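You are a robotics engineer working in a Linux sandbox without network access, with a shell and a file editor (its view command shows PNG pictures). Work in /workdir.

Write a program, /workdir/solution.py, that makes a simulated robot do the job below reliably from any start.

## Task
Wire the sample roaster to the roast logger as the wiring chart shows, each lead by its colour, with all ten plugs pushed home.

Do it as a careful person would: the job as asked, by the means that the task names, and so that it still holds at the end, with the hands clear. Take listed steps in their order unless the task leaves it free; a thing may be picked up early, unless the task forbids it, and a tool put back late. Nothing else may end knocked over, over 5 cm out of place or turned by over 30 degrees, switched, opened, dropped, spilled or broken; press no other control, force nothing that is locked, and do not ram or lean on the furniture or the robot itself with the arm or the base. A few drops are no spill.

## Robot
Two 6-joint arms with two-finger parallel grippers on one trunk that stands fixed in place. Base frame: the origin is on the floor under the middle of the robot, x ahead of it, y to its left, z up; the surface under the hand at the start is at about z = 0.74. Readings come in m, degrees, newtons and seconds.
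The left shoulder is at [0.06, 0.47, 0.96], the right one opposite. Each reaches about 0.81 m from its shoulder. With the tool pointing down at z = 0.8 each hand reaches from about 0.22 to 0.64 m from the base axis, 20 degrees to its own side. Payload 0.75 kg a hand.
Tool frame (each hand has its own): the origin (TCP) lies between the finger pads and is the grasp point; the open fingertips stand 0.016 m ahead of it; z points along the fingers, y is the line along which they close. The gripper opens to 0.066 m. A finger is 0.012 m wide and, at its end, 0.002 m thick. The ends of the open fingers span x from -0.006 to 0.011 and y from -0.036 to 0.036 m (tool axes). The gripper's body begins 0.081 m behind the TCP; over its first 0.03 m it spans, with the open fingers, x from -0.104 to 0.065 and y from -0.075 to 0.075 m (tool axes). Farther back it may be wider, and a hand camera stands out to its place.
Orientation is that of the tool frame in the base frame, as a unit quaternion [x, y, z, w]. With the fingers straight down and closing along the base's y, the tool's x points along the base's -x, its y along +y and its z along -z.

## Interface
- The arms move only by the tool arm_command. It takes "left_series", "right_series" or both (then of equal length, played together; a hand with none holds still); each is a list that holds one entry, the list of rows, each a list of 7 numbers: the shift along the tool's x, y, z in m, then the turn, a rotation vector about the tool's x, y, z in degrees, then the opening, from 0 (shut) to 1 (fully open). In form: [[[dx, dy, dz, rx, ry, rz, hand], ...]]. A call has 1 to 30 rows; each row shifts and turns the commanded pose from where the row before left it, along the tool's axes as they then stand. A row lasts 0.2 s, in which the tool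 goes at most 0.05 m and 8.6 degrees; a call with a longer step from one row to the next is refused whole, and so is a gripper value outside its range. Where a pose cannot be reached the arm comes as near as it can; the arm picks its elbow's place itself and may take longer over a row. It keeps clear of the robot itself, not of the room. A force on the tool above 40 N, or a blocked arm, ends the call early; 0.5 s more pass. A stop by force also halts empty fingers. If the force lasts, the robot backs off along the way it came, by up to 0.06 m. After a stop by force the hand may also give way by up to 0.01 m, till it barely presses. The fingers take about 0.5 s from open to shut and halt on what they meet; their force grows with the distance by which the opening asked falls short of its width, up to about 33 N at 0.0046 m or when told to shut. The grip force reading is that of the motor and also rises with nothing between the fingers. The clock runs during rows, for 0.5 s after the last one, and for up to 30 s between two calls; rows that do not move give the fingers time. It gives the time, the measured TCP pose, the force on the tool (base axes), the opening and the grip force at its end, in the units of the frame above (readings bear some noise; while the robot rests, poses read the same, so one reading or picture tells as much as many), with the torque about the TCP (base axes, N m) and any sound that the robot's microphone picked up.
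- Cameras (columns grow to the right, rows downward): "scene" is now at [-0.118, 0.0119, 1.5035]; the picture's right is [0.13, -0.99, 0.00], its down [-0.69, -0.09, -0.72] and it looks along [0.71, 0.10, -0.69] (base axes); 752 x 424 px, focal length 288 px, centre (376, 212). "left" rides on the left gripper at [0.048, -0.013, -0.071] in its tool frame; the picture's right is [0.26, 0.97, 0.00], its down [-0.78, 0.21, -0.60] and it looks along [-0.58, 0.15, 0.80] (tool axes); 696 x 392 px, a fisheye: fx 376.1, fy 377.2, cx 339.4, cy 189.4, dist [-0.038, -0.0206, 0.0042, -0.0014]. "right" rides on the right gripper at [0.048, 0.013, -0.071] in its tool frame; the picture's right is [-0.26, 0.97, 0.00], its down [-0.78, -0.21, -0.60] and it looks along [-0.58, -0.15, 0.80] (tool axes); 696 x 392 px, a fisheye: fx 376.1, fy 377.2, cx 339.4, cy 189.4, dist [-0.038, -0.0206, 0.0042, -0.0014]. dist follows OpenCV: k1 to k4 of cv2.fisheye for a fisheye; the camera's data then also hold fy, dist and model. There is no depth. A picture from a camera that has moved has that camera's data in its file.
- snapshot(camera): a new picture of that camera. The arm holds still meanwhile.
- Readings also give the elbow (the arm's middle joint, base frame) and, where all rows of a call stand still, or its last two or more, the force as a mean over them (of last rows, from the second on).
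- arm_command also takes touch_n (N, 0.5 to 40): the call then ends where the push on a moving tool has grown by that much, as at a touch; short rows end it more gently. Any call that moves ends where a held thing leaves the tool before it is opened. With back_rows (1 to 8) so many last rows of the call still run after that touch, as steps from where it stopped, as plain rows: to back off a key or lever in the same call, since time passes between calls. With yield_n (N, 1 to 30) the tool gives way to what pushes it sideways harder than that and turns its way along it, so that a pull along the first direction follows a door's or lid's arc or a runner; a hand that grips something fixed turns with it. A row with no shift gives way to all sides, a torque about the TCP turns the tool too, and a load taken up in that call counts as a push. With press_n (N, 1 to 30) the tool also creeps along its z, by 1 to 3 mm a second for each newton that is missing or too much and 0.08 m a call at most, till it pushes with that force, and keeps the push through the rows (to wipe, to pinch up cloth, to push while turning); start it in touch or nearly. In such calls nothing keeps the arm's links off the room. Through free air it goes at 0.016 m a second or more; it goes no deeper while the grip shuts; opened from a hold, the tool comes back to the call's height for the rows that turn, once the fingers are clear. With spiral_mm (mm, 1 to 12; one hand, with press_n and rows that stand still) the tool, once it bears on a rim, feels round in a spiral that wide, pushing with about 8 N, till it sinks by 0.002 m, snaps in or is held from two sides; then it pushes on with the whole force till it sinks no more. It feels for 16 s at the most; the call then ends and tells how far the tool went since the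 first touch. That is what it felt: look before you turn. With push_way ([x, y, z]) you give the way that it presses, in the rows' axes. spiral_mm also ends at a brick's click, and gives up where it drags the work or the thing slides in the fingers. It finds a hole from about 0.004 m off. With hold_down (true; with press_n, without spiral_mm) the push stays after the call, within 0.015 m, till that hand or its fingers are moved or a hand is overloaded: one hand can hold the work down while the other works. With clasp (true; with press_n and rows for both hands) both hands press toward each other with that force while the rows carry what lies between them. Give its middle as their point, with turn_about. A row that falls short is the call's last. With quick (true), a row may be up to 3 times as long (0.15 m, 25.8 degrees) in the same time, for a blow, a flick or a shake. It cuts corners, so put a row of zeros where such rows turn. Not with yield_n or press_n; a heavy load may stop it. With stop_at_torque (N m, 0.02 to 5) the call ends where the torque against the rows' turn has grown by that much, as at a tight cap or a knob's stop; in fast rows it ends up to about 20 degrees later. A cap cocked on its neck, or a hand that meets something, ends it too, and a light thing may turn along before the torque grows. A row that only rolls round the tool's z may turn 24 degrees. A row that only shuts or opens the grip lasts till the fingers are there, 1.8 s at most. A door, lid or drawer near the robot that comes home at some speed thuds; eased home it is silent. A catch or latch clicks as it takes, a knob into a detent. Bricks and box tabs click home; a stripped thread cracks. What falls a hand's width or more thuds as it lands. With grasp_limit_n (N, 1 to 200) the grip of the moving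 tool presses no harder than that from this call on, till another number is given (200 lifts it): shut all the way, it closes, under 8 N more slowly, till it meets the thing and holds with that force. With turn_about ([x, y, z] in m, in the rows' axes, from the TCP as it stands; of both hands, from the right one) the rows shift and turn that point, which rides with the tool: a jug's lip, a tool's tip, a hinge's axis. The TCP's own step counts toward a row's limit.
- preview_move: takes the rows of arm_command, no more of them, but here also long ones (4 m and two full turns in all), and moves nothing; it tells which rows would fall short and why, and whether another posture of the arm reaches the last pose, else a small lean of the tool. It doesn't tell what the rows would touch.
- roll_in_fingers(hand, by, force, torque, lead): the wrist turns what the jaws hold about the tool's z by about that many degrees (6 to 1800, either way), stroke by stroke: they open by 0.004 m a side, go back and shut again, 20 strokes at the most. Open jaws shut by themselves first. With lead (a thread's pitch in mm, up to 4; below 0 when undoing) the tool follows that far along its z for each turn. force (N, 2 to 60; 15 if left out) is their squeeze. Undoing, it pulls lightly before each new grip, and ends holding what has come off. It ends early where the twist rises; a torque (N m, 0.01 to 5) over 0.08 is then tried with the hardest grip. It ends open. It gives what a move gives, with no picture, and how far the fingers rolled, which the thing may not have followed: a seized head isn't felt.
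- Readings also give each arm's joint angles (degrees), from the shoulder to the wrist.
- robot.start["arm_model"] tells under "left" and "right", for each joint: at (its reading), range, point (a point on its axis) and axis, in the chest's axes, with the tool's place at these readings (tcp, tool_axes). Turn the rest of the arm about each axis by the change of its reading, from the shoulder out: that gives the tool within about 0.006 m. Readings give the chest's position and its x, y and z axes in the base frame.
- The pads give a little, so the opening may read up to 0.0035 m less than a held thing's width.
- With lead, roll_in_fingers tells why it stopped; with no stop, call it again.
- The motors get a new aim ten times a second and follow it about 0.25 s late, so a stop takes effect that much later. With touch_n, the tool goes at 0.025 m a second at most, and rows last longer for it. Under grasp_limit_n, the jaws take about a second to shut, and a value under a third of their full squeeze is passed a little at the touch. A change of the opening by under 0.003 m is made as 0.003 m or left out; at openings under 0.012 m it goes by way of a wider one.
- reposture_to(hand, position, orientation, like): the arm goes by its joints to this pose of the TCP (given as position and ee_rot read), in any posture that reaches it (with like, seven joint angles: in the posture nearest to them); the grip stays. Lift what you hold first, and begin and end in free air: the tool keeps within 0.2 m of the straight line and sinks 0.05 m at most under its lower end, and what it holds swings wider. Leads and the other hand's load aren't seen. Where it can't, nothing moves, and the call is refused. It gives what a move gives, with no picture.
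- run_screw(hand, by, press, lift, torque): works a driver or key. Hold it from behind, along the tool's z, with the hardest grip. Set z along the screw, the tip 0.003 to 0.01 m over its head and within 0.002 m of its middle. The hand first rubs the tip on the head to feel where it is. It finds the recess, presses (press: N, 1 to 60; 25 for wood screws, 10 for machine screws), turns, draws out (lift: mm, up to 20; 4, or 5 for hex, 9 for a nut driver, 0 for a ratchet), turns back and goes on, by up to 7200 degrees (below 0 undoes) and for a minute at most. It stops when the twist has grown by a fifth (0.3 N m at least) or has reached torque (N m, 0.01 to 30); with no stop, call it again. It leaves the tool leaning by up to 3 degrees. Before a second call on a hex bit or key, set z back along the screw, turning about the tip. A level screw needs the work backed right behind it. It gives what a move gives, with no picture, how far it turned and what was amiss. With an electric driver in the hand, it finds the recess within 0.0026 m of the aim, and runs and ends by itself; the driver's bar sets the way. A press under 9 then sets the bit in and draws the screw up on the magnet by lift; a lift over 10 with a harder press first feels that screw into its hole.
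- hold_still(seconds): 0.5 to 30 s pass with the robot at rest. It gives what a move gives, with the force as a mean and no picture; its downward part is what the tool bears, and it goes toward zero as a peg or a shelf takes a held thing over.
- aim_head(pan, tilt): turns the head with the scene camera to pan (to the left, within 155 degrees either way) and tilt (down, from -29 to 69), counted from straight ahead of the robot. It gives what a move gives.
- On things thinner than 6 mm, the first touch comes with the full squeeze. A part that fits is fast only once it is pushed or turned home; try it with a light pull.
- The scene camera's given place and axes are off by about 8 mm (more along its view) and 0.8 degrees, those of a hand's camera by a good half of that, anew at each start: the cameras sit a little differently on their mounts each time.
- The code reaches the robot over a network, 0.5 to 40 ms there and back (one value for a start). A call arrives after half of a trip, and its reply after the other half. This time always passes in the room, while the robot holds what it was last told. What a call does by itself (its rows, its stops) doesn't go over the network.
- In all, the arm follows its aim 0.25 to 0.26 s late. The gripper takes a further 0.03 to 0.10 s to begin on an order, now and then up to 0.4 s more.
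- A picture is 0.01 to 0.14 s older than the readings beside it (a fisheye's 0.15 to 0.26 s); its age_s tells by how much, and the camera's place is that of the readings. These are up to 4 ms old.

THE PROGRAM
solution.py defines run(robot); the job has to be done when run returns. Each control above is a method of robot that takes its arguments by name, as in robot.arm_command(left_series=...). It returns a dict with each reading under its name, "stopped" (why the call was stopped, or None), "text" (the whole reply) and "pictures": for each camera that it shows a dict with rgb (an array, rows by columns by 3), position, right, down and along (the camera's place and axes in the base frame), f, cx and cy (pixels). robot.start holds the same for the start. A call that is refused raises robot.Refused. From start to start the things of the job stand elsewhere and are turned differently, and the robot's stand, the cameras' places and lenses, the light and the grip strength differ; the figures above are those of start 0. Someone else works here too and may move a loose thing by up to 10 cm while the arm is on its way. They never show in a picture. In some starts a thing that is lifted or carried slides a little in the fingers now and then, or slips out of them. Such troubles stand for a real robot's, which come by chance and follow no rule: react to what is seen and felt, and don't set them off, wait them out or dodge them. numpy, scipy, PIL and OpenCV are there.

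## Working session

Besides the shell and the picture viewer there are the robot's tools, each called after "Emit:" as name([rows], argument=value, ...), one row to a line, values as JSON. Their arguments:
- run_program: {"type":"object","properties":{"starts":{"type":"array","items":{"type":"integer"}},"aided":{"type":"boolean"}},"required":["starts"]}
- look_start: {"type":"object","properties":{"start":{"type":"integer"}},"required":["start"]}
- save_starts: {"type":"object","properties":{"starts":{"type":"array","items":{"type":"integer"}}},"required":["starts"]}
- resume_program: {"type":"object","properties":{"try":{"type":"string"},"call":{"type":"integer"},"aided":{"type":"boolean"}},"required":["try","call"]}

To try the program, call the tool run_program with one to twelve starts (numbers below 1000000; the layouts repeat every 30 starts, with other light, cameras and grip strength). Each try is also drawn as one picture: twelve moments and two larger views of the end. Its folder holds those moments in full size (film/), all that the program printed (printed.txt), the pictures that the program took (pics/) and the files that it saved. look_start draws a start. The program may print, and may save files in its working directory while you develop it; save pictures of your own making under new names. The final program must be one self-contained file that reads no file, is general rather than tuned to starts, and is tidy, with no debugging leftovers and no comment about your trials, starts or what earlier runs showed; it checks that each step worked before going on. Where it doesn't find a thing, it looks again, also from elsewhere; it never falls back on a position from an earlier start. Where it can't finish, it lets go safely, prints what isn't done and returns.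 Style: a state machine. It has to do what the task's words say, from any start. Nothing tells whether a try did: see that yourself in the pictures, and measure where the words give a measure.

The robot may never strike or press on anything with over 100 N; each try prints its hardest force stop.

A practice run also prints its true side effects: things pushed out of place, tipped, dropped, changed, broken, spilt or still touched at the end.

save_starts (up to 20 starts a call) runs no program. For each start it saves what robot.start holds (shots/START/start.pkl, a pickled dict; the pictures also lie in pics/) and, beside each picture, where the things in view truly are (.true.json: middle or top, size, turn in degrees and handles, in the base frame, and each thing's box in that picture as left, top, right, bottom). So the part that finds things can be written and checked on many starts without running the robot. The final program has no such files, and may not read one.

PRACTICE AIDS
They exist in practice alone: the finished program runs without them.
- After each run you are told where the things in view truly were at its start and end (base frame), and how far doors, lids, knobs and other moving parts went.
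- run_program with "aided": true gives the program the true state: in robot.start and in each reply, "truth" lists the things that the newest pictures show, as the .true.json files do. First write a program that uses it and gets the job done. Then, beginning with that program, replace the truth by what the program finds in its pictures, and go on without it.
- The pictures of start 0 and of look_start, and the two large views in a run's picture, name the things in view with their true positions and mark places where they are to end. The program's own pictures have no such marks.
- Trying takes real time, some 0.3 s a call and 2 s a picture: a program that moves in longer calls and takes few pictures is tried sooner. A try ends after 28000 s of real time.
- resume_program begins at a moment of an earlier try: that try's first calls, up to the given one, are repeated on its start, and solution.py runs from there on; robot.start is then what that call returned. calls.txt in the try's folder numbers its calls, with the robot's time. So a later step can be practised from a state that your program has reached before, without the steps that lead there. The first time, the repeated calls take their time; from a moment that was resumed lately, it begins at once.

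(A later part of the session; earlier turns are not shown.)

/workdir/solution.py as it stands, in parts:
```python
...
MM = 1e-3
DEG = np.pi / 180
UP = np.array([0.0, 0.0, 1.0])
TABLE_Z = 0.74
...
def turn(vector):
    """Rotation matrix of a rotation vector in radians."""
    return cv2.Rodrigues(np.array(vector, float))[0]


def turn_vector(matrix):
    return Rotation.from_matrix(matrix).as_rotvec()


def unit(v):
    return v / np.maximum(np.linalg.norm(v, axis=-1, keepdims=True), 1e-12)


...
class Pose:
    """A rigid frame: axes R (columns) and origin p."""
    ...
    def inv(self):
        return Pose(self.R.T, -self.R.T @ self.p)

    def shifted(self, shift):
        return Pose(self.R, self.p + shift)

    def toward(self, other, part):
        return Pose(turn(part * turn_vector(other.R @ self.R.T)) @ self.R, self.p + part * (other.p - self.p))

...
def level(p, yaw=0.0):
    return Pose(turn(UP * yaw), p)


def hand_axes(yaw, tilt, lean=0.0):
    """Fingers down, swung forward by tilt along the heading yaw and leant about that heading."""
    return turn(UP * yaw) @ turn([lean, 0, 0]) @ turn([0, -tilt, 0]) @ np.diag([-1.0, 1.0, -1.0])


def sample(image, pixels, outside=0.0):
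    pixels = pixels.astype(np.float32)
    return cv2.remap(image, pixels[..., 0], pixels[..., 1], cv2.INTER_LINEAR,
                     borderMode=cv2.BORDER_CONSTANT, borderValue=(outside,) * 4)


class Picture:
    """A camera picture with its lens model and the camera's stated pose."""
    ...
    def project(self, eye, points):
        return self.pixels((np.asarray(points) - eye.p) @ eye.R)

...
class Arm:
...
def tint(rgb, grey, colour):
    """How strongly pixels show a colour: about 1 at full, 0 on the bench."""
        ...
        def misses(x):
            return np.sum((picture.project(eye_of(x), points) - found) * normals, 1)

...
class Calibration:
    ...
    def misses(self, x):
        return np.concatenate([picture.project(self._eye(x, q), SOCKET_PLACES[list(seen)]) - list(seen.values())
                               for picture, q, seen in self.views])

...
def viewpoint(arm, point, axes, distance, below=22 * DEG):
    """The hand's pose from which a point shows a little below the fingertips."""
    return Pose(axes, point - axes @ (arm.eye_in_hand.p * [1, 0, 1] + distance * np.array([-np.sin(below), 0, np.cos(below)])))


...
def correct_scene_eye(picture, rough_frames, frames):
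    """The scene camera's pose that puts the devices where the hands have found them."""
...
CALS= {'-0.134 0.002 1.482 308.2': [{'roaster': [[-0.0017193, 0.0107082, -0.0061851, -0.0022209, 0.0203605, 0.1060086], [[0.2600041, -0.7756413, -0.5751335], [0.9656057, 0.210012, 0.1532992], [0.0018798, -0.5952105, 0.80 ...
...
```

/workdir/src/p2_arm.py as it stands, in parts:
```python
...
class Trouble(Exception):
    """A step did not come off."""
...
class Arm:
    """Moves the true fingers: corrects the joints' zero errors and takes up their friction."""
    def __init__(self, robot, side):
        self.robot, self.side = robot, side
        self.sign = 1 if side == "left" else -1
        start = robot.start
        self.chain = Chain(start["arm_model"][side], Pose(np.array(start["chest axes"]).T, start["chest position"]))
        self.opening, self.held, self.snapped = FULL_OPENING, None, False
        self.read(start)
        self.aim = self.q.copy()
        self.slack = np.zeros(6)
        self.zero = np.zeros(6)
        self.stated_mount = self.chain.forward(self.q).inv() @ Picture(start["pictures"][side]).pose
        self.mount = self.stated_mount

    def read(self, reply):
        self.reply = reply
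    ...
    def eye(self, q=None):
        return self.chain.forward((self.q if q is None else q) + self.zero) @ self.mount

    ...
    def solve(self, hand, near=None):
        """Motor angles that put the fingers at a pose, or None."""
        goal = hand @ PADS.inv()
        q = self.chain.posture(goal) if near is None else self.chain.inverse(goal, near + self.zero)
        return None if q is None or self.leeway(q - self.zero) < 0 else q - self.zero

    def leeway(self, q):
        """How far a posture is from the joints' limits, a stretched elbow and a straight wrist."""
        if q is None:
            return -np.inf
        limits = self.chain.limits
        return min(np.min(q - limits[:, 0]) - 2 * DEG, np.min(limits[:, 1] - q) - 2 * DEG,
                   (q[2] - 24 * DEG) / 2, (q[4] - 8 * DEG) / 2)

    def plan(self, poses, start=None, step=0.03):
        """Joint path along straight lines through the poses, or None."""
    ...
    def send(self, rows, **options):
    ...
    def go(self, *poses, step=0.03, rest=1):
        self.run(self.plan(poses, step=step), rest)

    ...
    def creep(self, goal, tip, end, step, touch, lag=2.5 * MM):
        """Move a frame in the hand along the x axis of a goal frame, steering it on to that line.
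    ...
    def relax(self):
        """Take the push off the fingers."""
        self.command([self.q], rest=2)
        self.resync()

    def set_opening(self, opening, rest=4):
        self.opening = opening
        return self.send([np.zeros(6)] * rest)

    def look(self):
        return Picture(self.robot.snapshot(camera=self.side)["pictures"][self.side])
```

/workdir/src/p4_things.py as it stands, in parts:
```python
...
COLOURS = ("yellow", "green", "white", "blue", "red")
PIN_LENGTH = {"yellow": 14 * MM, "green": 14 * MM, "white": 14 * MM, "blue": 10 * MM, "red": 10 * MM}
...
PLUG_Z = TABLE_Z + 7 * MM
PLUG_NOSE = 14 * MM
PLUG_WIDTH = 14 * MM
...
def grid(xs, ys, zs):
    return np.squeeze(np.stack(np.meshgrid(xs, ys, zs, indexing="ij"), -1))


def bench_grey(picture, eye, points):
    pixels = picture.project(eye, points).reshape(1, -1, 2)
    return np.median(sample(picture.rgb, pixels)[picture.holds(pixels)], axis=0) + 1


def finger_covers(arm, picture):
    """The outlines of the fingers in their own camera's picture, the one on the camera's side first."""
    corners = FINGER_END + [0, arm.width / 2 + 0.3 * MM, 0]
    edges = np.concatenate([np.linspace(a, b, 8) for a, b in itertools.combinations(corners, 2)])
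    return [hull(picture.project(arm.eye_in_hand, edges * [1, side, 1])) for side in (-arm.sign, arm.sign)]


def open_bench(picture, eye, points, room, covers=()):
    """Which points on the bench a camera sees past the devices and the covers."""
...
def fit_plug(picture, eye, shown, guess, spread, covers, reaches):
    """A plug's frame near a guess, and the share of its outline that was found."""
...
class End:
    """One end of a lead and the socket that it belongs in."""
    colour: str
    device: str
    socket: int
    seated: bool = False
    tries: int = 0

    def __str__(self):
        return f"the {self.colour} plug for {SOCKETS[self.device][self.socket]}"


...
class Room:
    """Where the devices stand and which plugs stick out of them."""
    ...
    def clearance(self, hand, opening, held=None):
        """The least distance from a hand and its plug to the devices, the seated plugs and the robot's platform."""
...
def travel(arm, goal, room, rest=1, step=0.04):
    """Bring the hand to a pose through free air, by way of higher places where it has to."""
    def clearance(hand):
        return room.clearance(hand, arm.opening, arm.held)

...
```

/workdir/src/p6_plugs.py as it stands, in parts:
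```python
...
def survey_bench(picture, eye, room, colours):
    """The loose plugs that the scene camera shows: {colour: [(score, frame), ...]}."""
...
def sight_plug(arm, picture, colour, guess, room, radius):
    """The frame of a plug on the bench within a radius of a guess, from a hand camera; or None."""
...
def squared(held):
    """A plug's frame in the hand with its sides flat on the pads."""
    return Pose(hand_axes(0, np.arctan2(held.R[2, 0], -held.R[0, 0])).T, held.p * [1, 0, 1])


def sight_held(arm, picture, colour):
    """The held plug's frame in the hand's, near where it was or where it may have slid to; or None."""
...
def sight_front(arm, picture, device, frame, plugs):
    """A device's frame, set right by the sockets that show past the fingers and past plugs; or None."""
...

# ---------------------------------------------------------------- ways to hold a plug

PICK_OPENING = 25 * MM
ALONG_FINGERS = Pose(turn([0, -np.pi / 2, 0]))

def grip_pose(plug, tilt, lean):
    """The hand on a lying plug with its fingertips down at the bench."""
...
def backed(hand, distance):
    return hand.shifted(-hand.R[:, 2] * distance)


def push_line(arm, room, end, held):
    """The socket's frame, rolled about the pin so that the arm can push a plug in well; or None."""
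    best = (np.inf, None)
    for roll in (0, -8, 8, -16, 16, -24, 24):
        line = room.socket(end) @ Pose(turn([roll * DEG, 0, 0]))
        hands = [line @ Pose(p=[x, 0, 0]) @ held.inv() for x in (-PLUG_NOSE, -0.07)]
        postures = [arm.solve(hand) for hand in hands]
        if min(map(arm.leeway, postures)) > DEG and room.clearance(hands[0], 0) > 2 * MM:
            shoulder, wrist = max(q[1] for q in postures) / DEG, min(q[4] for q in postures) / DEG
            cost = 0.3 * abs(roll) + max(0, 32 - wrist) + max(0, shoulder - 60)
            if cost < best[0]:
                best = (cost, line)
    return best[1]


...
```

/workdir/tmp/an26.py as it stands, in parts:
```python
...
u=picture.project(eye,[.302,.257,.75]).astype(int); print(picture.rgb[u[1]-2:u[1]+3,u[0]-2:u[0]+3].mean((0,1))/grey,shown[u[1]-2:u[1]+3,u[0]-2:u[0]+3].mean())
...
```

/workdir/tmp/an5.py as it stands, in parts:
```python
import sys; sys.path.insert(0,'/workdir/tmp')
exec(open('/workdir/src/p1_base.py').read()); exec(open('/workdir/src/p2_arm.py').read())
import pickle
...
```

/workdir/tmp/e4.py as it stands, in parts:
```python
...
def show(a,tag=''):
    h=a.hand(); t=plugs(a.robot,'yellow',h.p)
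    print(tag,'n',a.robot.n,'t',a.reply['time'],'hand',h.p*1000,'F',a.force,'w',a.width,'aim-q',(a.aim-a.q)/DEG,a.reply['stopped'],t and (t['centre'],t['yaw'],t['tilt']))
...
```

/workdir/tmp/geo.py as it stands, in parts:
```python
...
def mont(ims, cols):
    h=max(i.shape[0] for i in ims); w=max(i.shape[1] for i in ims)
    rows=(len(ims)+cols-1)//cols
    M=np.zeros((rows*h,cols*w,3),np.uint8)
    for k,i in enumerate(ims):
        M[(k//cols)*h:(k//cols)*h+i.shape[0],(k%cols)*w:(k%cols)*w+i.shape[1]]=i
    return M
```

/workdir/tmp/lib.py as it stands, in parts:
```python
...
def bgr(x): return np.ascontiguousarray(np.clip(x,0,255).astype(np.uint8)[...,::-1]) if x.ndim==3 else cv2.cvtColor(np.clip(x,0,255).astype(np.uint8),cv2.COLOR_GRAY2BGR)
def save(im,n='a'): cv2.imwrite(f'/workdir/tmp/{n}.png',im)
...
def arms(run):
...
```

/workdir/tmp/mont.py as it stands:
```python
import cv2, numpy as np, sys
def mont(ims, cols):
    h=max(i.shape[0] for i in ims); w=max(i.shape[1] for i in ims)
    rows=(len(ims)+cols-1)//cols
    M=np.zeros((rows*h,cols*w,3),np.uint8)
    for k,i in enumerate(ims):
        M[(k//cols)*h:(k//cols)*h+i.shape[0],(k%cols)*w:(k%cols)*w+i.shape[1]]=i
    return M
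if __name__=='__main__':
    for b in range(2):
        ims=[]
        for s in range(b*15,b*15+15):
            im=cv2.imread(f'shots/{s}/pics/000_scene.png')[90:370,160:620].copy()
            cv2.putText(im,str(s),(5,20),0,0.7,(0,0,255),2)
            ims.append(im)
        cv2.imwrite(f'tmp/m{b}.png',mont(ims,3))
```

```bash
cd /workdir && python3 - <<'EOF'
p='src/p6_plugs.py'; s=open(p).read()
i=s.index('def push_line(')
s=s[:i]+'''def pin_tip(held, colour):
    return held @ Pose(p=[PLUG_NOSE + PIN_LENGTH[colour], 0, 0])


def push_line(arm, room, end, held):
    """The socket's frame, rolled about the pin so that the arm can push a plug in well; or None."""
    best = (np.inf, None)
    for roll in range(-32, 33, 8):
        line = room.socket(end) @ Pose(turn([roll * DEG, 0, 0]))
        hands = [line @ Pose(p=[x, 0, 0]) @ held.inv() for x in (-PLUG_NOSE, -0.07)]
        postures = [arm.solve(hand) for hand in hands]
        if min(map(arm.leeway, postures)) > 0.5 * DEG and room.clearance(hands[0], 0) > MM:
            shoulder, wrist = max(q[1] for q in postures) / DEG, min(q[4] for q in postures) / DEG
            cost = 0.3 * abs(roll) + max(0, 32 - wrist) + max(0, shoulder - 60)
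            if cost < best[0]:
                best = (cost, line)
    return best[1]


@dataclass
class Grip:
    """A way to take a lying plug."""
    cost: float
    tilt: float
    lean: float
    opening: float


def choose_grip(arm, plug, room, end=None):
    """An arm's best grip on a lying plug, fit for a socket if one is given; or None."""
    grips = [(Grip(abs(tilt - 32) + abs(lean) + extra, tilt * DEG, lean * DEG, opening), gap)
             for extra, opening, gap in ((0, PICK_OPENING, 6 * MM), (15, 20 * MM, 1.5 * MM))
             for tilt in (44, 38, 32, 26, 20, 14, 7, 0, -12, -24) for lean in range(-30, 31, 6)]
    fits = {}
    for grip, gap in sorted(grips, key=lambda item: item[0].cost):
        if end and grip.tilt not in fits:
            held = grip_pose(plug, grip.tilt, 0).inv() @ level(plug.p, plug.yaw)
            fits[grip.tilt] = all(push_line(arm, room, end, held @ Pose(turn([0, pitch * DEG, 0])))
                                  for pitch in (-2, 2))
        hand = grip_pose(plug, grip.tilt, grip.lean)
        if fits.get(grip.tilt, True) and all(room.clearance(pose, grip.opening) > gap
                                             for pose in (hand, backed(hand, 0.04))):
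            q = arm.solve(hand)
            if arm.leeway(q) > 3 * DEG and arm.plan([backed(hand, 0.04)], q):
                return grip
    return None


def clutter(picture, eye, spot):
    """How much the scene camera shows lying where a plug and the fingers round it would come."""
    points = spot(grid(np.arange(-40, 41, 2) * MM, np.arange(-30, 31, 2) * MM, -5 * MM))
    seen = np.log(sample(picture.rgb, picture.project(eye, points)) + 10)
    return np.abs(seen - np.median(seen, (0, 1))).max(-1)[8:-8, 4:-4].mean()


def choose_spot(carrier, taker, room, end, picture, eye):
    """A free place on the bench for the held plug, from which an arm can take it to its socket; or None."""
    device, here = room.frames[end.device].p, (carrier.hand() @ carrier.held).p
    anchors = [room.socket(other).p for other in room.ends if other.seated and other.colour == end.colour]
    spots = [level([x, device[1] + taker.sign * y, PLUG_Z], taker.sign * yaw * DEG)
             for x in np.arange(0.28, device[0] - 0.08, 0.02) for y in np.arange(-0.2, 0.25, 0.03) for yaw in (25, 50)]
    spots = [spot for spot in spots if all(np.linalg.norm(spot.p - anchor) < 0.46 for anchor in anchors)]
    for spot in sorted(spots, key=lambda spot: clutter(picture, eye, spot) + 0.08 * np.linalg.norm(spot.p - here)):
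        hand = spot @ carrier.held.inv()
        if room.clearance(hand, PICK_OPENING) > 15 * MM and all(
                carrier.leeway(carrier.solve(pose)) > 3 * DEG for pose in (hand, hand.shifted(UP * 0.04))):
            grips = (choose_grip(taker, level(spot.p, spot.yaw + swing * DEG), room, end) for swing in (-12, 12))
            if all(grip and abs(grip.lean) < 10 * DEG for grip in grips):
                return spot
    return None


# ---------------------------------------------------------------- hand work

def look_at(arm, room, point, axes, distance=0.2):
    """A picture of a point from a hand camera, with the hand turned as near to these axes as it can be."""
    reach = point - arm.chain.points[0]
    easy = Pose(hand_axes(np.arctan2(reach[1], reach[0]), 15 * DEG))
    for part in (0, 0.25, 0.5, 0.75, 1):
        hand = viewpoint(arm, point, Pose(axes).toward(easy, part).R, distance, 19 * DEG)
        if arm.leeway(arm.solve(hand)) > 2 * DEG and room.clearance(hand, arm.opening) > 10 * MM:
            travel(arm, hand, room, rest=2)
            return arm.look()
    raise Trouble(f"the {arm.side} hand cannot look there")


def close_on(arm, hand, plug):
    """Go in along the fingers to a pose and shut them on a plug."""
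    arm.go(backed(hand, 0.018), step=0.004)
    arm.creep(hand @ ALONG_FINGERS, ALONG_FINGERS, MM, 2 * MM, touch=-5 * MM, lag=1.5 * MM)
    arm.set_opening(0, rest=5)
    if not holds_plug(arm):
        raise Trouble(f"the fingers shut at {arm.width / MM:.0f} mm")
    arm.held = squared(arm.hand().inv() @ plug)


def holds_plug(arm):
    return arm.opening == 0 and abs(arm.width - PLUG_WIDTH + MM) < 1.6 * MM


def let_go(arm):
    """Open the fingers where they are and draw them away."""
    arm.relax()
    arm.set_opening(max(arm.opening, 22 * MM))
    arm.held, hand = None, arm.hand()
    ways = (arm.plan([pose], step=0.006) for pose in (backed(hand, 0.04), hand.shifted(UP * 0.04), backed(hand, 0.02)))
    arm.run(next(filter(None, ways), None), rest=2)


def lay_down(arm, spot):
    """Lower the held plug on to the bench from above a spot."""
    down = Pose(turn([0, np.pi / 2, 0]))
    arm.go(spot.shifted(UP * 0.018) @ arm.held.inv(), step=0.006)
    arm.creep(spot @ down, arm.held @ down, MM, 2 * MM, touch=-6 * MM, lag=1.5 * MM)


def press(arm, line, tip):
    """Push harder step by step till the plug has snapped home; returns how deep the pin went.

    The push points from the middle of the grip at the pin, so that the plug does not tip in the fingers.
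    A pin that stays on the socket's rim ends it early.
    """
    off, gain = line.inv() @ arm.hand() @ tip, 0.0
    across, way = off.p[1:], unit(line(off.p) - arm.hand()([0, 0, arm.held.p[2] / 2 + 4 * MM]))
    for step in range(20):
        snapped = arm.snapped
        stopped = arm.nudge(line(off.p), line.R @ [0.4 * MM + gain, *(0.5 * (across - off.p[1:]))], force=2.5 * way)
        before, off = off, line.inv() @ arm.hand() @ tip
        gain = np.clip(off.p[0] - before.p[0], 0, 2 * MM)
        on_rim = step >= 2 and off.p[0] < min(0.5 * MM * (step + 1), ENTERED)
        if stopped or on_rim or (snapped and gain < 0.5 * MM):
            break
    return off.p[0]
'''
s=s.replace("ALONG_FINGERS = Pose","ENTERED = 3.5 * MM\nALONG_FINGERS = Pose")
s=s.replace('''# ---------------------------------------------------------------- ways to hold''','''def sight_seated(arm, picture, room, end):
    """The frame of an end's plug in its socket, or None."""
    guess = room.socket(end) @ Pose(turn([end.roll, 0, 0]), [-PLUG_NOSE, 0, 0])
    shown, best = tint(picture.rgb, arm.grey, end.colour), (0.45, None)
    for out in (0, 5, 10):
        plug, share = fit_plug(picture, arm.eye(), shown, guess @ Pose(p=[-out * MM, 0, 0]), (4, 1.2, 0.6, 8, 2, 2),
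                               finger_covers(arm, picture), (8, 4, 2, 2))
        if share > best[0]:
            best = (share, plug)
    return best[1]


# ---------------------------------------------------------------- ways to hold''')
open(p,'w').write(s)
p='src/p4_things.py'; s=open(p).read()
s=s.replace("    seated: bool = False\n    tries","    seated: bool = False\n    roll: float = 0.0\n    tries")
open(p,'w').write(s)
p='src/p2_arm.py'; s=open(p).read()
s=s.replace("        self.mount = self.stated_mount\n","        self.mount = self.stated_mount\n        self.grey = None\n")
open(p,'w').write(s)
EOF
cat > src/p8_job.py <<'EOF'
# ---------------------------------------------------------------- the job

MOST_TRIES = 10
# Where to aim the pin, in mm from the socket's middle as it is seen: there first, then in rings round it.
AIMS = [(0, 0), (0, -0.8), (0, 0.6)] + [(radius * np.sin(angle), -radius * np.cos(angle))
                                       for radius, count in ((1.4, 6), (2.6, 10))
                                       for angle in np.arange(count) * 2 * np.pi / count]


class Job:
    """The state machine: each state is a method that checks its own outcome and returns the next state."""

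    def __init__(self, robot):
        self.robot = robot
        self.arms = {"roaster": Arm(robot, "left"), "logger": Arm(robot, "right")}
        self.room = Room({})
        self.scene = self.scene_eye = None
        self.arm = self.end = self.plug = self.grip = self.line = None
        self.relaying, self.aims, self.empty, self.inspections = False, [], [], 0

    def run(self):
        state = self.find_devices
        while state:
            try:
                state = state()
            except (Trouble, self.robot.Refused) as trouble:
                print(f"{state.__name__}: {trouble}")
                state = self.recover if self.end and state != self.recover else self.finish

    def park(self):
        for arm in self.arms.values():
            rest = Pose(hand_axes(0, 0), [0.27, arm.sign * 0.47, 1.03])
            if arm.hand().gap(rest)[0] > 0.05:
                travel(arm, rest, self.room)

    def view_scene(self):
        self.scene = Picture(self.robot.snapshot(camera="scene")["pictures"]["scene"])

    def find_devices(self):
        self.park()
        for pan, tilt in ((3, 50), (3, 42), (18, 50), (-12, 50)):
            self.robot.aim_head(pan=pan, tilt=tilt)
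            self.view_scene()
            self.room.frames = find_devices(self.scene) or {}
            if self.room.frames:
                return self.calibrate
        raise Trouble("the roaster and the logger were not found")

    def calibrate(self):
        rough = dict(self.room.frames)
        for name, arm in self.arms.items():
            calibrate(arm, name, self.room)
            self.park()
        self.scene_eye = correct_scene_eye(self.scene, rough, self.room.frames)
        return self.read_chart

    def read_chart(self):
        for row, (colour, socket) in enumerate(zip(COLOURS, (1, 2, 0, 4, 3))):
            self.room.ends += [End(colour, "roaster", row), End(colour, "logger", socket)]
        return self.survey

    def survey(self):
        """Find the loose plugs and choose the next: a begun lead first, then what lies nearest to the devices."""
        self.park()
        ends = [end for end in self.room.ends if not end.seated and end.tries < MOST_TRIES]
        if not ends:
            return self.inspect
        self.view_scene()
        found, choices = survey_bench(self.scene, self.scene_eye, self.room, {end.colour for end in ends}), []
        for end in ends:
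            begun = any(other.seated and other.colour == end.colour for other in self.room.ends)
            plugs = [plug for score, plug in found[end.colour] if score > 0.3 and not any(
                colour == end.colour and np.linalg.norm(plug.p - place) < 15 * MM for colour, place in self.empty)]
            own_side = [plug for plug in plugs if (plug.p[1] - self.room.middle[1]) * self.arms[end.device].sign > 0]
            for plug in (plugs if begun else own_side or plugs)[:1]:
                distance = min(np.linalg.norm(plug.p - self.room.socket(other).p) for other in self.room.ends)
                choices.append(((end.tries // 3, not (begun or own_side), not begun, distance), end, plug))
        _, self.end, self.plug = min(choices, key=lambda choice: choice[0], default=(None, ends[0], None))
        self.arm = self.arms[self.end.device]
        self.end.tries += 1
        return self.locate if self.plug else self.search

    def search(self):
        """Go over the bench with the hand cameras for a plug that the scene camera does not show."""
        middle, own = self.room.middle, self.arm
        for self.arm in sorted(self.arms.values(), key=lambda arm: arm is not own):
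            for y, x in itertools.product((0.06, 0.24, 0.42), (middle[0] - 0.08, middle[0] - 0.24)):
                spot = level([x, middle[1] + self.arm.sign * y, PLUG_Z])
                try:
                    picture = look_at(self.arm, self.room, spot.p, hand_axes(0, 20 * DEG), 0.25)
                except Trouble:
                    continue
                self.plug = sight_plug(self.arm, picture, self.end.colour, spot, self.room, 0.18)
                if self.plug:
                    return self.locate
            self.park()
        self.end.tries += 3
        raise Trouble(f"{self.end} was not found")

    def choose_arm(self):
        """The socket's own arm, if it can take the plug straight there; else an arm that can move the plug."""
        own = self.arms[self.end.device]
        for arm, end in [(own, self.end), *((arm, None) for arm in sorted(self.arms.values(), key=lambda a: a is not own))]:
            self.grip = choose_grip(arm, self.plug, self.room, end)
            if self.grip:
                if arm is not self.arm:
                    self.park()
                self.arm, self.relaying, arm.opening = arm, end is None, self.grip.opening
                return
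        raise Trouble(f"{self.end} is out of reach")

    def locate(self):
        """Look at the plug with the hand that is to take it."""
        self.choose_arm()
        arm, guess = self.arm, self.plug
        picture = look_at(arm, self.room, guess.p, hand_axes(guess.yaw, self.grip.tilt, self.grip.lean))
        self.plug = sight_plug(arm, picture, self.end.colour, guess, self.room, 0.13)
        if self.plug is None:
            self.empty.append((self.end.colour, guess.p))
            raise Trouble(f"{self.end} is not where it seemed to be")
        self.choose_arm()
        return self.grasp

    def grasp(self):
        arm, grip = self.arm, self.grip
        travel(arm, backed(grip_pose(self.plug, grip.tilt, grip.lean), 0.03), self.room, rest=2)
        plug = sight_plug(arm, arm.look(), self.end.colour, self.plug, self.room, 9 * MM)
        if plug is None:
            raise Trouble(f"{self.end} has moved")
        close_on(arm, grip_pose(plug, grip.tilt, grip.lean), level(plug.p, plug.yaw))
        self.empty = []
        ways = (arm.plan([pose], step=0.012) for pose in (arm.hand().shifted(UP * 0.05), backed(arm.hand(), 0.035)))
        arm.run(next(filter(None, ways), None), rest=2)
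        self.check_hold(arm.look())
        return self.set_down if self.relaying else self.carry

    def check_hold(self, picture):
        """Make sure that the plug is still in the fingers, and see how it lies in them now."""
        if not holds_plug(self.arm):
            raise Trouble(f"{self.end} slipped out")
        self.arm.held = sight_held(self.arm, picture, self.end.colour) or self.arm.held

    def set_down(self):
        """Lay the plug where it can be taken better."""
        arm = self.arm
        spot = choose_spot(arm, self.arms[self.end.device], self.room, self.end, self.scene, self.scene_eye)
        if spot is None:
            raise Trouble(f"there is no place for {self.end}")
        travel(arm, spot.shifted(UP * 0.04) @ arm.held.inv(), self.room, step=0.03)
        lay_down(arm, spot)
        let_go(arm)
        return self.survey

    def carry(self):
        arm = self.arm
        self.line = push_line(arm, self.room, self.end, arm.held)
        if self.line is None:
            return self.set_down
        before = (self.line @ Pose(p=[-0.085, 0, 0])).shifted(UP * 0.025)
        travel(arm, before @ arm.held.inv(), self.room, rest=2, step=0.03)
        self.check_hold(arm.look())
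        self.aims, arm.snapped = list(AIMS), False
        return self.line_up

    def line_up(self):
        """Bring the pin close to the socket and see where the two truly are."""
        arm, end, tip = self.arm, self.end, pin_tip(self.arm.held, self.end.colour)
        arm.go(self.line @ Pose(p=[-0.038, 0, 0]) @ tip.inv(), step=0.007)
        arm.creep(self.line, tip, -0.014, 2 * MM, touch=0)
        arm.send([np.zeros(6)])
        picture = arm.look()
        self.check_hold(picture)
        plugs = [arm.hand() @ arm.held] + [self.room.socket(other) @ Pose(p=[-PLUG_NOSE, 0, 0])
                                           for other in self.room.ends if other.seated]
        frames = self.room.frames
        frames[end.device] = sight_front(arm, picture, end.device, frames[end.device], plugs) or frames[end.device]
        self.line = Pose(self.line.R, self.room.socket(end).p)
        return self.insert

    def insert(self):
        """Feel the pin into the socket and push it home; from the rim, draw back for another aim."""
        arm, tip = self.arm, pin_tip(self.arm.held, self.end.colour)
        line = self.line.shifted(np.r_[0, self.aims.pop(0)] * MM)
        off = arm.creep(line, tip, 6 * MM, 1.5 * MM, touch=-3 * MM)
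        if off.p[0] > -3 * MM and (press(arm, line, tip) > ENTERED or arm.snapped):
            self.end.roll = turn_vector(self.room.socket(self.end).R.T @ line.R)[0]
            return self.release
        arm.relax()
        arm.go(arm.hand().shifted(-line.R[:, 0] * 0.05), step=0.007, rest=2)
        self.check_hold(arm.look())
        return self.line_up if self.aims else self.set_down

    def release(self):
        arm, end = self.arm, self.end
        let_go(arm)
        self.plug = sight_seated(arm, arm.look(), self.room, end)
        end.seated = arm.snapped
        if end.seated or self.plug is None:
            return self.survey
        return self.push_again

    def push_again(self):
        """Take a plug anew that sits in its socket but is not home, and push it on."""
        arm, end = self.arm, self.end
        end.tries += 1
        held = grip_pose(level([0, 0, 0]), 34 * DEG, 0).inv() @ Pose(p=[MM, 0, 0])
        hand = self.plug @ held.inv()
        travel(arm, backed(hand, 0.03), self.room)
        close_on(arm, hand, self.plug)
        press(arm, Pose(self.plug.R, self.room.socket(end).p), pin_tip(arm.held, end.colour))
        if end.tries >= MOST_TRIES and not arm.snapped:
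            let_go(arm)
            return self.survey
        return self.release

    def inspect(self):
        return self.finish

    def recover(self):
        """After a mishap: put down what is held, free the hand and start over with a look at the bench."""
        arm = self.arm
        if arm.held is not None and holds_plug(arm):
            try:
                arm.relax()
                return self.set_down()
            except Trouble as trouble:
                print(f"recover: {trouble}")
        if arm.hand().p[2] < TABLE_Z + 0.12 or arm.opening == 0:
            let_go(arm)
        return self.survey

    def finish(self):
        left = [str(end) for end in self.room.ends if not end.seated]
        print("All ten plugs are home." if self.room.ends and not left else f"Not done: {', '.join(left) or 'all'}.")


def run(robot):
    Job(robot).run()
EOF
cat > tmp/dev.py <<'EOF'
import pickle,time
LOG=[]; TRACE=[]
np.set_printoptions(suppress=True, linewidth=170, precision=1)
def desc(p): return 'None' if p is None else '%s %s'%(p.p*1000,Rotation.from_matrix(p.R).as_euler('xyz',degrees=True))
class Spy:
    def __init__(s, robot):
        s.r=robot; s.start=robot.start; s.Refused=robot.Refused; s.last=robot.start; s.n=0; s.truth=robot.start.get('truth'); s.job=None
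    def __getattr__(s, name):
        f=getattr(s.r,name)
        def g(**k):
            r=f(**k); s.n+=1
            if r.get('truth'): s.truth=r['truth']
            if 'time' in r: s.last=r
            if name=='arm_command':
                x=[l for l in r['text'].split('\n') if l.startswith(('heard','stopped')) or 'short by' in l]
                if x: say('      TEXT',s.n,[l[:110] for l in x])
            if name=='snapshot':
                J=s.job; P=lambda p:None if p is None else (p.R,p.p)
                a={a.side:a for a in J.arms.values()}.get(k['camera']) if J else None
                LOG.append(dict(n=s.n,cam=k['camera'],pic=r['pictures'][k['camera']],truth=r.get('truth'),read={a:b for a,b in s.last.items() if a not in('pictures','truth')},
                    state=getattr(J,'state',''),end=J and J.end and (J.end.colour,J.end.device,J.end.socket),held=a and P(a.held),grey=a and a.grey,plug=J and P(J.plug),
                    frames=J and {k:P(v) for k,v in J.room.frames.items()},ends=J and [(e.colour,e.device,e.socket,e.seated,e.roll) for e in J.room.ends]))
            return r
        return g
NOTES=[]
def say(*a):
    NOTES.append(' '.join(map(str,a)))
def dump(robot):
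    pickle.dump(dict(log=LOG,start=robot.start),open('log.pkl','wb')); open('notes.txt','w').write('\n'.join(NOTES)+'\n')
def cal_key(robot):
    j=robot.start['pictures']['scene']; return '%.3f %.3f %.3f'%tuple(j['position'])+' %.1f'%j['f']
def spy_on(name,show,owner=None):
    f=getattr(owner,name) if owner else globals()[name]
    def g(*a,**k):
        n=len(SHARES); r=f(*a,**k); say('    ',name,show(r,*a,**k),'#%d'%(len(LOG)-1),*['%.2f'%v for v in SHARES[n:n+6]]); return r
    setattr(owner,name,g) if owner else globals().__setitem__(name,g)
SHARES=[]; STATS=dict(pecks=0,snaps=0,relays=0,troubles=0,again=0)
def instrument(robot):
    global fit_outline,calibrate
    fo=fit_outline
    def fit_outline(*a,**k):
        r=fo(*a,**k); SHARES.append(r[1]); return r
    nudge=Arm.nudge
    def nudge2(s,*a,**k):
        r=nudge(s,*a,**k); TRACE.append((s.hand(),s.force)); return r
    Arm.nudge=nudge2
    def tr(goal,tip,last=8,force=False):
        out=' '.join('(%.1f %.1f %.1f%s)'%(*((goal.inv()@h@tip).p*1000),' %.0fN'%np.linalg.norm(f) if force else '') for h,f in TRACE[-last:]); n=len(TRACE); TRACE.clear(); return '%d: %s'%(n,out)
    spy_on('creep',lambda r,s,goal,tip,end,*a,**k:tr(goal,tip,10 if end>0.004 else 3),Arm)
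    spy_on('press',lambda r,a,line,tip:tr(line,tip,20,True)+' q %s'%(a.q/DEG).round())
    spy_on('sight_plug',lambda r,*a,**k:desc(r))
    spy_on('sight_held',lambda r,*a,**k:desc(r))
    spy_on('sight_front',lambda r,*a,**k:r and r.p*1000)
    spy_on('sight_seated',lambda r,a,p,room,end:r and desc(room.socket(end).inv()@r))
    spy_on('choose_spot',lambda r,*a,**k:desc(r))
    spy_on('close_on',lambda r,a,*b:'%.4f %s'%(a.width,desc(a.held)))
    cal=calibrate
    def calibrate(a,name,room):
        if USE_CACHE and cal_key(robot) in CALS:
            Z,F,E=CALS[cal_key(robot)]; P=lambda v:Pose(np.array(v[0]),v[1])
            a.zero=np.array(Z[name][0]); a.mount=P(Z[name][1:]); room.frames[name]=P(F[name]); return
        C=cal(a,name,room); say('    ',name,[len(v[2]) for v in C.views],'rms %.2f'%C.misses(C.x).std(),C.device.p*1000,'%.1f'%(C.device.yaw/DEG),a.zero/DEG)
    for name in [n for n in vars(Job) if n in STATES]:
        def wrap_state(f,name):
            def g(s):
                s.state=name; say(robot.n,name,s.end or '')
                try: r=f(s)
                except Trouble as t: say('  TROUBLE',t); STATS['troubles']+=1; raise
                if name=='survey' and s.plug: say('    ->',s.end,desc(s.plug))
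                if name=='locate': say('    grip',s.arm.side,s.relaying,round(s.grip.tilt/DEG),round(s.grip.lean/DEG),s.grip.opening)
                if name=='calibrate': pickle.dump(({k:(a.zero,a.mount.R,a.mount.p) for k,a in s.arms.items()},{k:(v.R,v.p) for k,v in s.room.frames.items()},(s.scene_eye.R,s.scene_eye.p)),open('cal.pkl','wb'))
                for k,n in (('pecks','insert'),('relays','set_down'),('again','push_again')): STATS[k]+=name==n
                return r
            g.__name__=name; return g
        setattr(Job,name,wrap_state(getattr(Job,name),name))
STATES='find_devices calibrate read_chart survey search locate grasp set_down carry line_up insert release push_again inspect recover finish'.split()
USE_CACHE=True
def dev_run(robot,tweak=None):
    robot=Spy(robot); instrument(robot); J=Job(robot); robot.job=J
    if tweak: tweak(J)
    try: J.run()
    finally:
        dump(robot); STATS['snaps']=sum(e.seated for e in J.room.ends); print(STATS)
EOF
cat > tmp/full.py <<'EOF'
def run(robot): dev_run(robot)
EOF
./build.sh full && python3 -c "
import solution"
```

```text
(no output)
```

Emit:
run_program(starts=[27], aided=true)

```text
start 27: the program ran to its end; ended at 763 s after 629 calls; force stops 1, the hardest at 40 N; side effects: none; picture: runs/023_start27/film.png
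truly, at the start (base frame, m): yellow lead middle [0.357, -0.041, 0.743]; yellow plug middle [0.302, 0.257, 0.747], turned 11.0 degrees; yellow plug middle [0.412, -0.339, 0.747], turned 10.0 degrees; green lead middle [0.448, 0.097, 0.744]; green plug middle [0.454, 0.4, 0.747], turned 1.0 degrees; green plug middle [0.424, -0.205, 0.747], turned -7.0 degrees; white lead middle [0.285, -0.021, 0.743]; white plug middle [0.235, 0.278, 0.747], turned 10.0 degrees; white plug middle [0.336, -0.32, 0.747], turned 10.0 degrees; blue lead middle [0.307, 0.038, 0.744]; blue plug middle [0.334, 0.337, 0.747], turned -5.0 degrees; blue plug middle [0.279, -0.261, 0.747], turned -3.0 degrees; red lead middle [0.451, -0.068, 0.743]; red plug middle [0.458, 0.232, 0.75], turned -8.0 degrees; red plug middle [0.459, -0.368, 0.747], turned -1.0 degrees
truly, at the end (base frame, m): yellow lead middle [0.311, 0.042, 0.75]; yellow plug middle [0.295, 0.295, 0.747], turned -23.0 degrees; yellow plug middle [0.524, -0.065, 0.785], turned 90.0 degrees; green lead middle [0.4, 0.073, 0.758]; green plug middle [0.524, 0.245, 0.785], turned -90.0 degrees; green plug middle [0.524, -0.115, 0.785], turned 90.0 degrees; white lead middle [0.375, 0.075, 0.758]; white plug middle [0.524, 0.195, 0.785], turned -91.0 degrees; white plug middle [0.524, -0.015, 0.785], turned 90.0 degrees; blue lead middle [0.392, -0.031, 0.757]; blue plug middle [0.522, 0.145, 0.785], turned -90.0 degrees; blue plug middle [0.522, -0.215, 0.785], turned 90.0 degrees; red lead middle [0.435, -0.031, 0.756]; red plug middle [0.522, 0.095, 0.785], turned -90.0 degrees; red plug middle [0.522, -0.165, 0.785], turned 90.0 degrees; new ring burr middle [0.376, -0.55, 0.751], turned -90.0 degrees
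locate: the yellow plug for BEAN is not where it seemed to be
locate: the yellow plug for BEAN is not where it seemed to be
locate: the yellow plug for BEAN is not where it seemed to be
locate: the yellow plug for BEAN is not where it seemed to be
locate: the yellow plug for BEAN is not where it seemed to be
search: the yellow plug for BEAN was not found
search: the yellow plug for BEAN was not found
Not done: the yellow plug for BEAN.
{'pecks': 9, 'snaps': 9, 'relays': 0, 'troubles': 7, 'again': 0}
```

```bash
cd /workdir && cut -c1-330 runs/023_start27/notes.txt | grep -v "^[0-9]* \(grasp\|carry\|line_up\|insert\|release\|locate\)" | grep "press\|seated\|TEXT\|TROUBLE\|->\|grip\|sight_plug None\|sight_held None\|front None" | head -90
```

```text
    -> the red plug for DRUM [464.  227.5 747. ] [ 0.  0. 80.]
    grip left False 32 0 0.025
      TEXT 57 ['heard: snap']
     press 5: (4.0 -0.3 -0.3 20N) (5.8 -0.2 -0.6 25N) (8.3 -0.2 -0.3 20N) (10.9 0.0 -0.6 32N) (11.2 -0.1 -0.7 38N) q [ 47.  46.  76. -39.  39.  67.] #6
     sight_seated [-13.5  -0.1  -0.1] [1.8 0.6 0.8] #7 1.00 1.00 0.51
    -> the red plug for M1 [ 468.  -376.5  747. ] [  0.   0. -85.]
    grip right False 32 0 0.025
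      TEXT 114 ['heard: snap']
     press 5: (3.6 0.0 -0.7 20N) (5.1 0.0 -0.6 19N) (6.5 0.2 -0.6 27N) (10.2 0.1 -0.5 19N) (10.5 0.4 -0.7 32N) q [ 38.  38.  92. -36.  32.  71.] #13
     sight_seated [-13.7  -0.2  -0.3] [-1.7  0.9 -0.6] #14 1.00 1.00 0.52
    -> the green plug for T3 [ 430.  -210.7  747. ] [  0.   0. -90.]
    grip right False 32 0 0.025
      TEXT 172 ['heard: snap']
     press 5: (5.7 0.4 -0.5 10N) (8.6 0.2 -0.3 16N) (10.1 0.5 -0.5 24N) (14.5 0.4 -0.4 14N) (14.7 0.6 -0.7 28N) q [ 43.  44.  80. -30.  40.  68.] #20
     sight_seated [-13.2  -0.2  -0.2] [-2.2  0.8 -0.8] #21 0.98 0.97 0.46
    -> the green plug for AIR [456.  387.2 747. ] [ 0.  0. 90.]
    grip left False 32 -6 0.025
      TEXT 233 ['heard: snap']
     press 5: (9.2 -0.6 -0.2 7N) (9.6 -0.6 -0.3 19N) (10.2 -0.4 -0.3 21N) (14.5 -0.6 -0.1 18N) (14.9 -0.5 -0.3 32N) q [ 35.  34. 101. -47.  31.  65.] #27
     sight_seated [-12.7   0.1  -0.1] [10.8  0.9  0.7] #28 0.86 0.88 0.44
    -> the yellow plug for T2 [ 418.  -348.7  747. ] [  0.   0. -80.]
    grip right False 32 0 0.025
      TEXT 293 ['heard: snap']
     press 7: (4.5 0.4 -0.2 17N) (7.9 0.0 0.1 17N) (9.4 0.5 -0.1 25N) (10.4 0.5 -0.4 30N) (10.7 0.8 -0.5 27N) (14.7 0.5 -0.2 30N) (15.0 0.6 -0.2 34N) q [ 47.  50.  68. -30.  46.  70.] #34
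     sight_seated [-13.2  -0.4  -0.1] [-2.2  0.4 -0.5] #35 1.00 1.00 0.56
    -> the yellow plug for BEAN [302.  261.3 747. ] [  0.   0. 110.]
     sight_plug None #37 0.36
  TROUBLE the yellow plug for BEAN is not where it seemed to be
    -> the blue plug for FAN [336.  333.3 747. ] [ 0.  0. 85.]
    grip left False 32 0 0.025
      TEXT 357 ['heard: snap']
     press 5: (3.5 -0.5 -0.5 20N) (5.2 -0.1 -0.4 21N) (8.7 0.1 -0.4 20N) (10.5 -0.2 -0.3 25N) (10.7 -0.2 -0.3 36N) q [ 43.  40.  87. -40.  34.  68.] #43
     sight_seated [-14.2  -0.1  -0. ] [-0.4  0.7 -0.5] #44 0.94 0.92 0.42
    -> the yellow plug for BEAN [292.  275.3 747. ] [ 0.  0. 80.]
     sight_plug None #46 0.38
  TROUBLE the yellow plug for BEAN is not where it seemed to be
    -> the yellow plug for BEAN [518.  -74.7 747. ] [   0.    0. -175.]
     sight_plug None #48 0.41
  TROUBLE the yellow plug for BEAN is not where it seemed to be
    -> the blue plug for M2 [ 284.  -274.7  747. ] [  0.   0. -90.]
    grip right False 32 0 0.025
      TEXT 431 ['heard: snap']
     press 4: (5.1 0.7 -0.6 21N) (5.6 0.7 -0.7 21N) (10.1 0.6 -0.5 19N) (10.3 0.6 -0.6 29N) q [ 36.  37.  95. -41.  36.  71.] #54
     sight_seated [-13.6   0.   -0.2] [-11.8   0.6  -1. ] #55 0.85 0.85 0.48
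    -> the white plug for T1 [ 342.  -328.7  747. ] [  0.   0. -80.]
    grip right False 32 0 0.025
      TEXT 493 ['heard: snap']
      TEXT 494 ['stopped in row 2 (right hand): the force on the tool passed its limit at 40 N (the readings are from after the']
     press 8: (1.1 0.5 -0.3 26N) (4.5 0.4 0.0 20N) (7.8 0.3 0.1 26N) (9.4 0.3 -0.2 27N) (9.9 0.5 -0.3 32N) (10.1 1.0 -0.4 34N) (14.1 0.7 0.1 32N) (13.5 0.3 1.0 13N) q [ 50.  59.  50. -27.  55.  66.] #61
     sight_seated [-13.1  -0.2   0.1] [ 0.2  0.8 -0.1] #62 0.91 0.92 0.39
    -> the white plug for INLET [240.  275.3 747. ] [ 0.  0. 90.]
    grip left False 32 18 0.025
      TEXT 552 ['heard: snap']
     press 5: (7.9 -0.6 0.3 15N) (9.6 -0.6 0.3 15N) (13.1 -0.5 0.1 18N) (14.1 -0.5 0.3 27N) (14.2 -0.6 0.2 36N) q [ 40.  38.  90. -39.  38.  60.] #68
     sight_seated [-13.8  -0.2   0.1] [ 5.5 -0.1 -0.8] #69 1.00 1.00 0.48
    -> the yellow plug for BEAN [292.  281.3 747. ] [ 0.  0. 65.]
     sight_plug None #71 0.40
  TROUBLE the yellow plug for BEAN is not where it seemed to be
    -> the yellow plug for BEAN [398.  -84.7 747. ] [  0.   0. 175.]
     sight_plug None #73 0.26
  TROUBLE the yellow plug for BEAN is not where it seemed to be
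     sight_plug None #75
     sight_plug None #76
     sight_plug None #77
     sight_plug None #78 0.19
     sight_plug None #79
     sight_plug None #80
     sight_plug None #81
     sight_plug None #82 0.33
     sight_plug None #83
     sight_plug None #84 0.10
     sight_plug None #85
     sight_plug None #86
  TROUBLE the yellow plug for BEAN was not found
     sight_plug None #88
     sight_plug None #89
     sight_plug None #90
     sight_plug None #91 0.49
     sight_plug None #92
     sight_plug None #93
     sight_plug None #94
     sight_plug None #95 0.19
     sight_plug None #96
     sight_plug None #97 0.07
     sight_plug None #98
     sight_plug None #99
  TROUBLE the yellow plug for BEAN was not found
```

View /workdir/runs/023_start27/film.png

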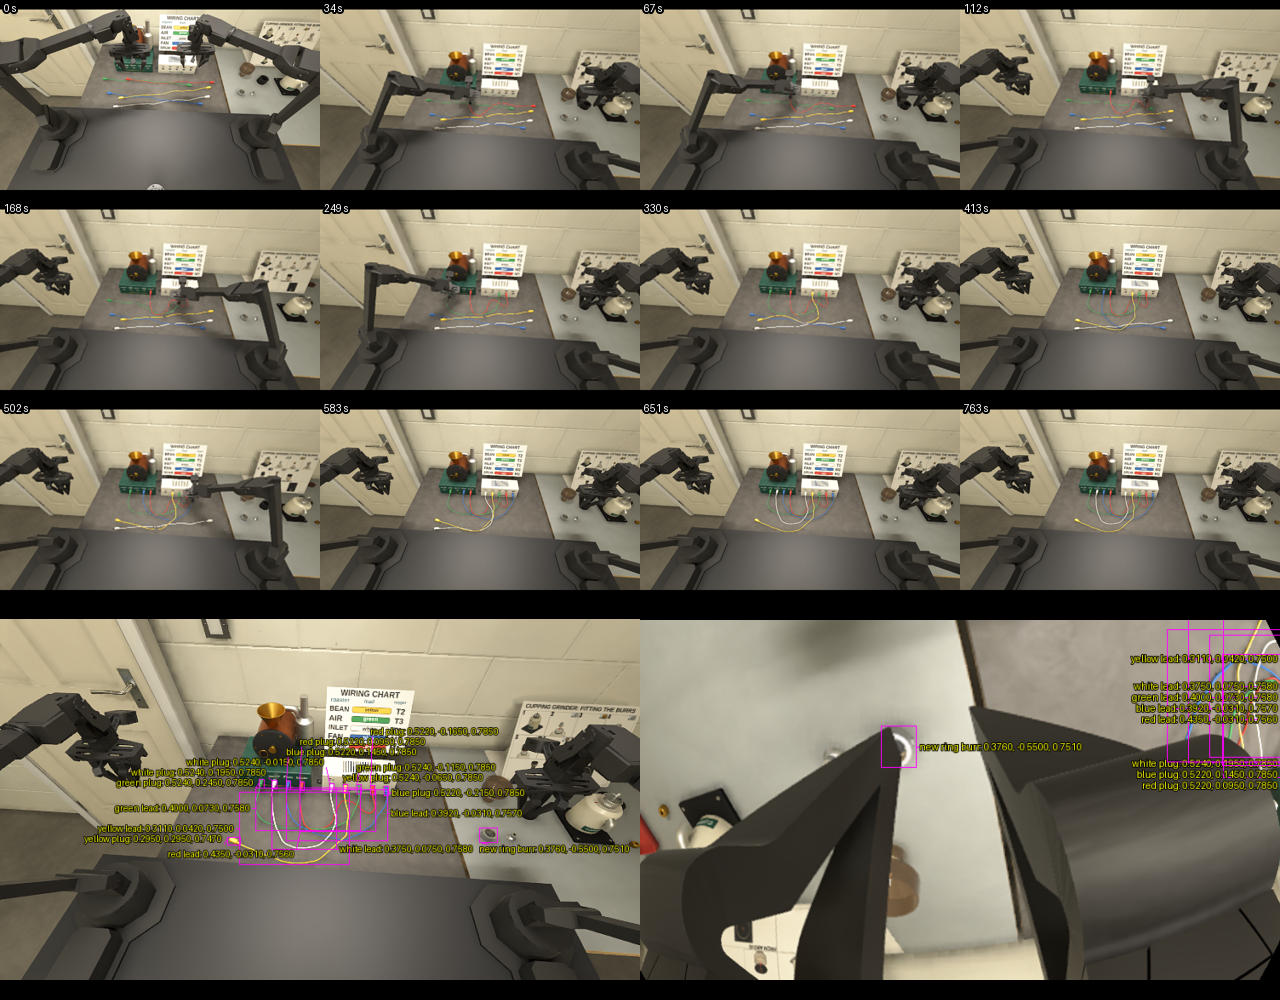

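```bash
cd /workdir && cat >> tmp/lib.py <<'EOF'
def replay(run):
    """at(i) -> arm, picture, room, log entry as they were at picture i"""
    D,at0,F,E=arms(run)
    def at(i):
        a,p=at0(i); l=D['log'][i]; P=lambda v:None if v is None else Pose(*v)
        room=Room({k:P(v) for k,v in l['frames'].items()},[End(*e) for e in l['ends']])
        if a: a.held=P(l['held']); a.grey=l['grey']
        l['guess']=P(l['plug']); return a,p,room,l
    return D,at,E
EOF
cat > tmp/an42.py <<'EOF'
from lib import *
D,at,E=replay('023_start27'); ims=[]
for i in (37,71):
    a,p,room,l=at(i); g=l['guess']; eye=a.eye()
    steps=np.arange(-0.13,0.13,1.5*MM); points=grid(g.p[0]+steps,g.p[1]+steps,PLUG_Z+3*MM)
    free=open_bench(p,eye,points,room,finger_covers(a,p)); grey=bench_grey(p,eye,points[free][::5])
    sh=tint(p.rgb,grey,'yellow'); u=p.project(eye,g.p).astype(int); print(grey,p.rgb[u[1]-12:u[1]+12:4,u[0]].tolist())
    ims+=[bgr(p.rgb)[::-1,::-1],bgr(sh*200)[::-1,::-1]]
save(mont([np.ascontiguousarray(i) for i in ims],2))
EOF
cd tmp; python3 an42.py
```

```text
[62.  62.  55.3] [[81.0, 70.0, 22.0], [92.0, 85.0, 44.0], [94.0, 100.0, 79.0], [92.0, 96.0, 79.0], [93.0, 97.0, 81.0], [86.0, 75.0, 27.0]]
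[67.1 66.9 59.9] [[61.0, 59.0, 54.0], [65.0, 59.0, 44.0], [80.0, 63.0, 18.0], [89.0, 68.0, 10.0], [87.0, 73.0, 19.0], [94.0, 98.0, 82.0]]
```

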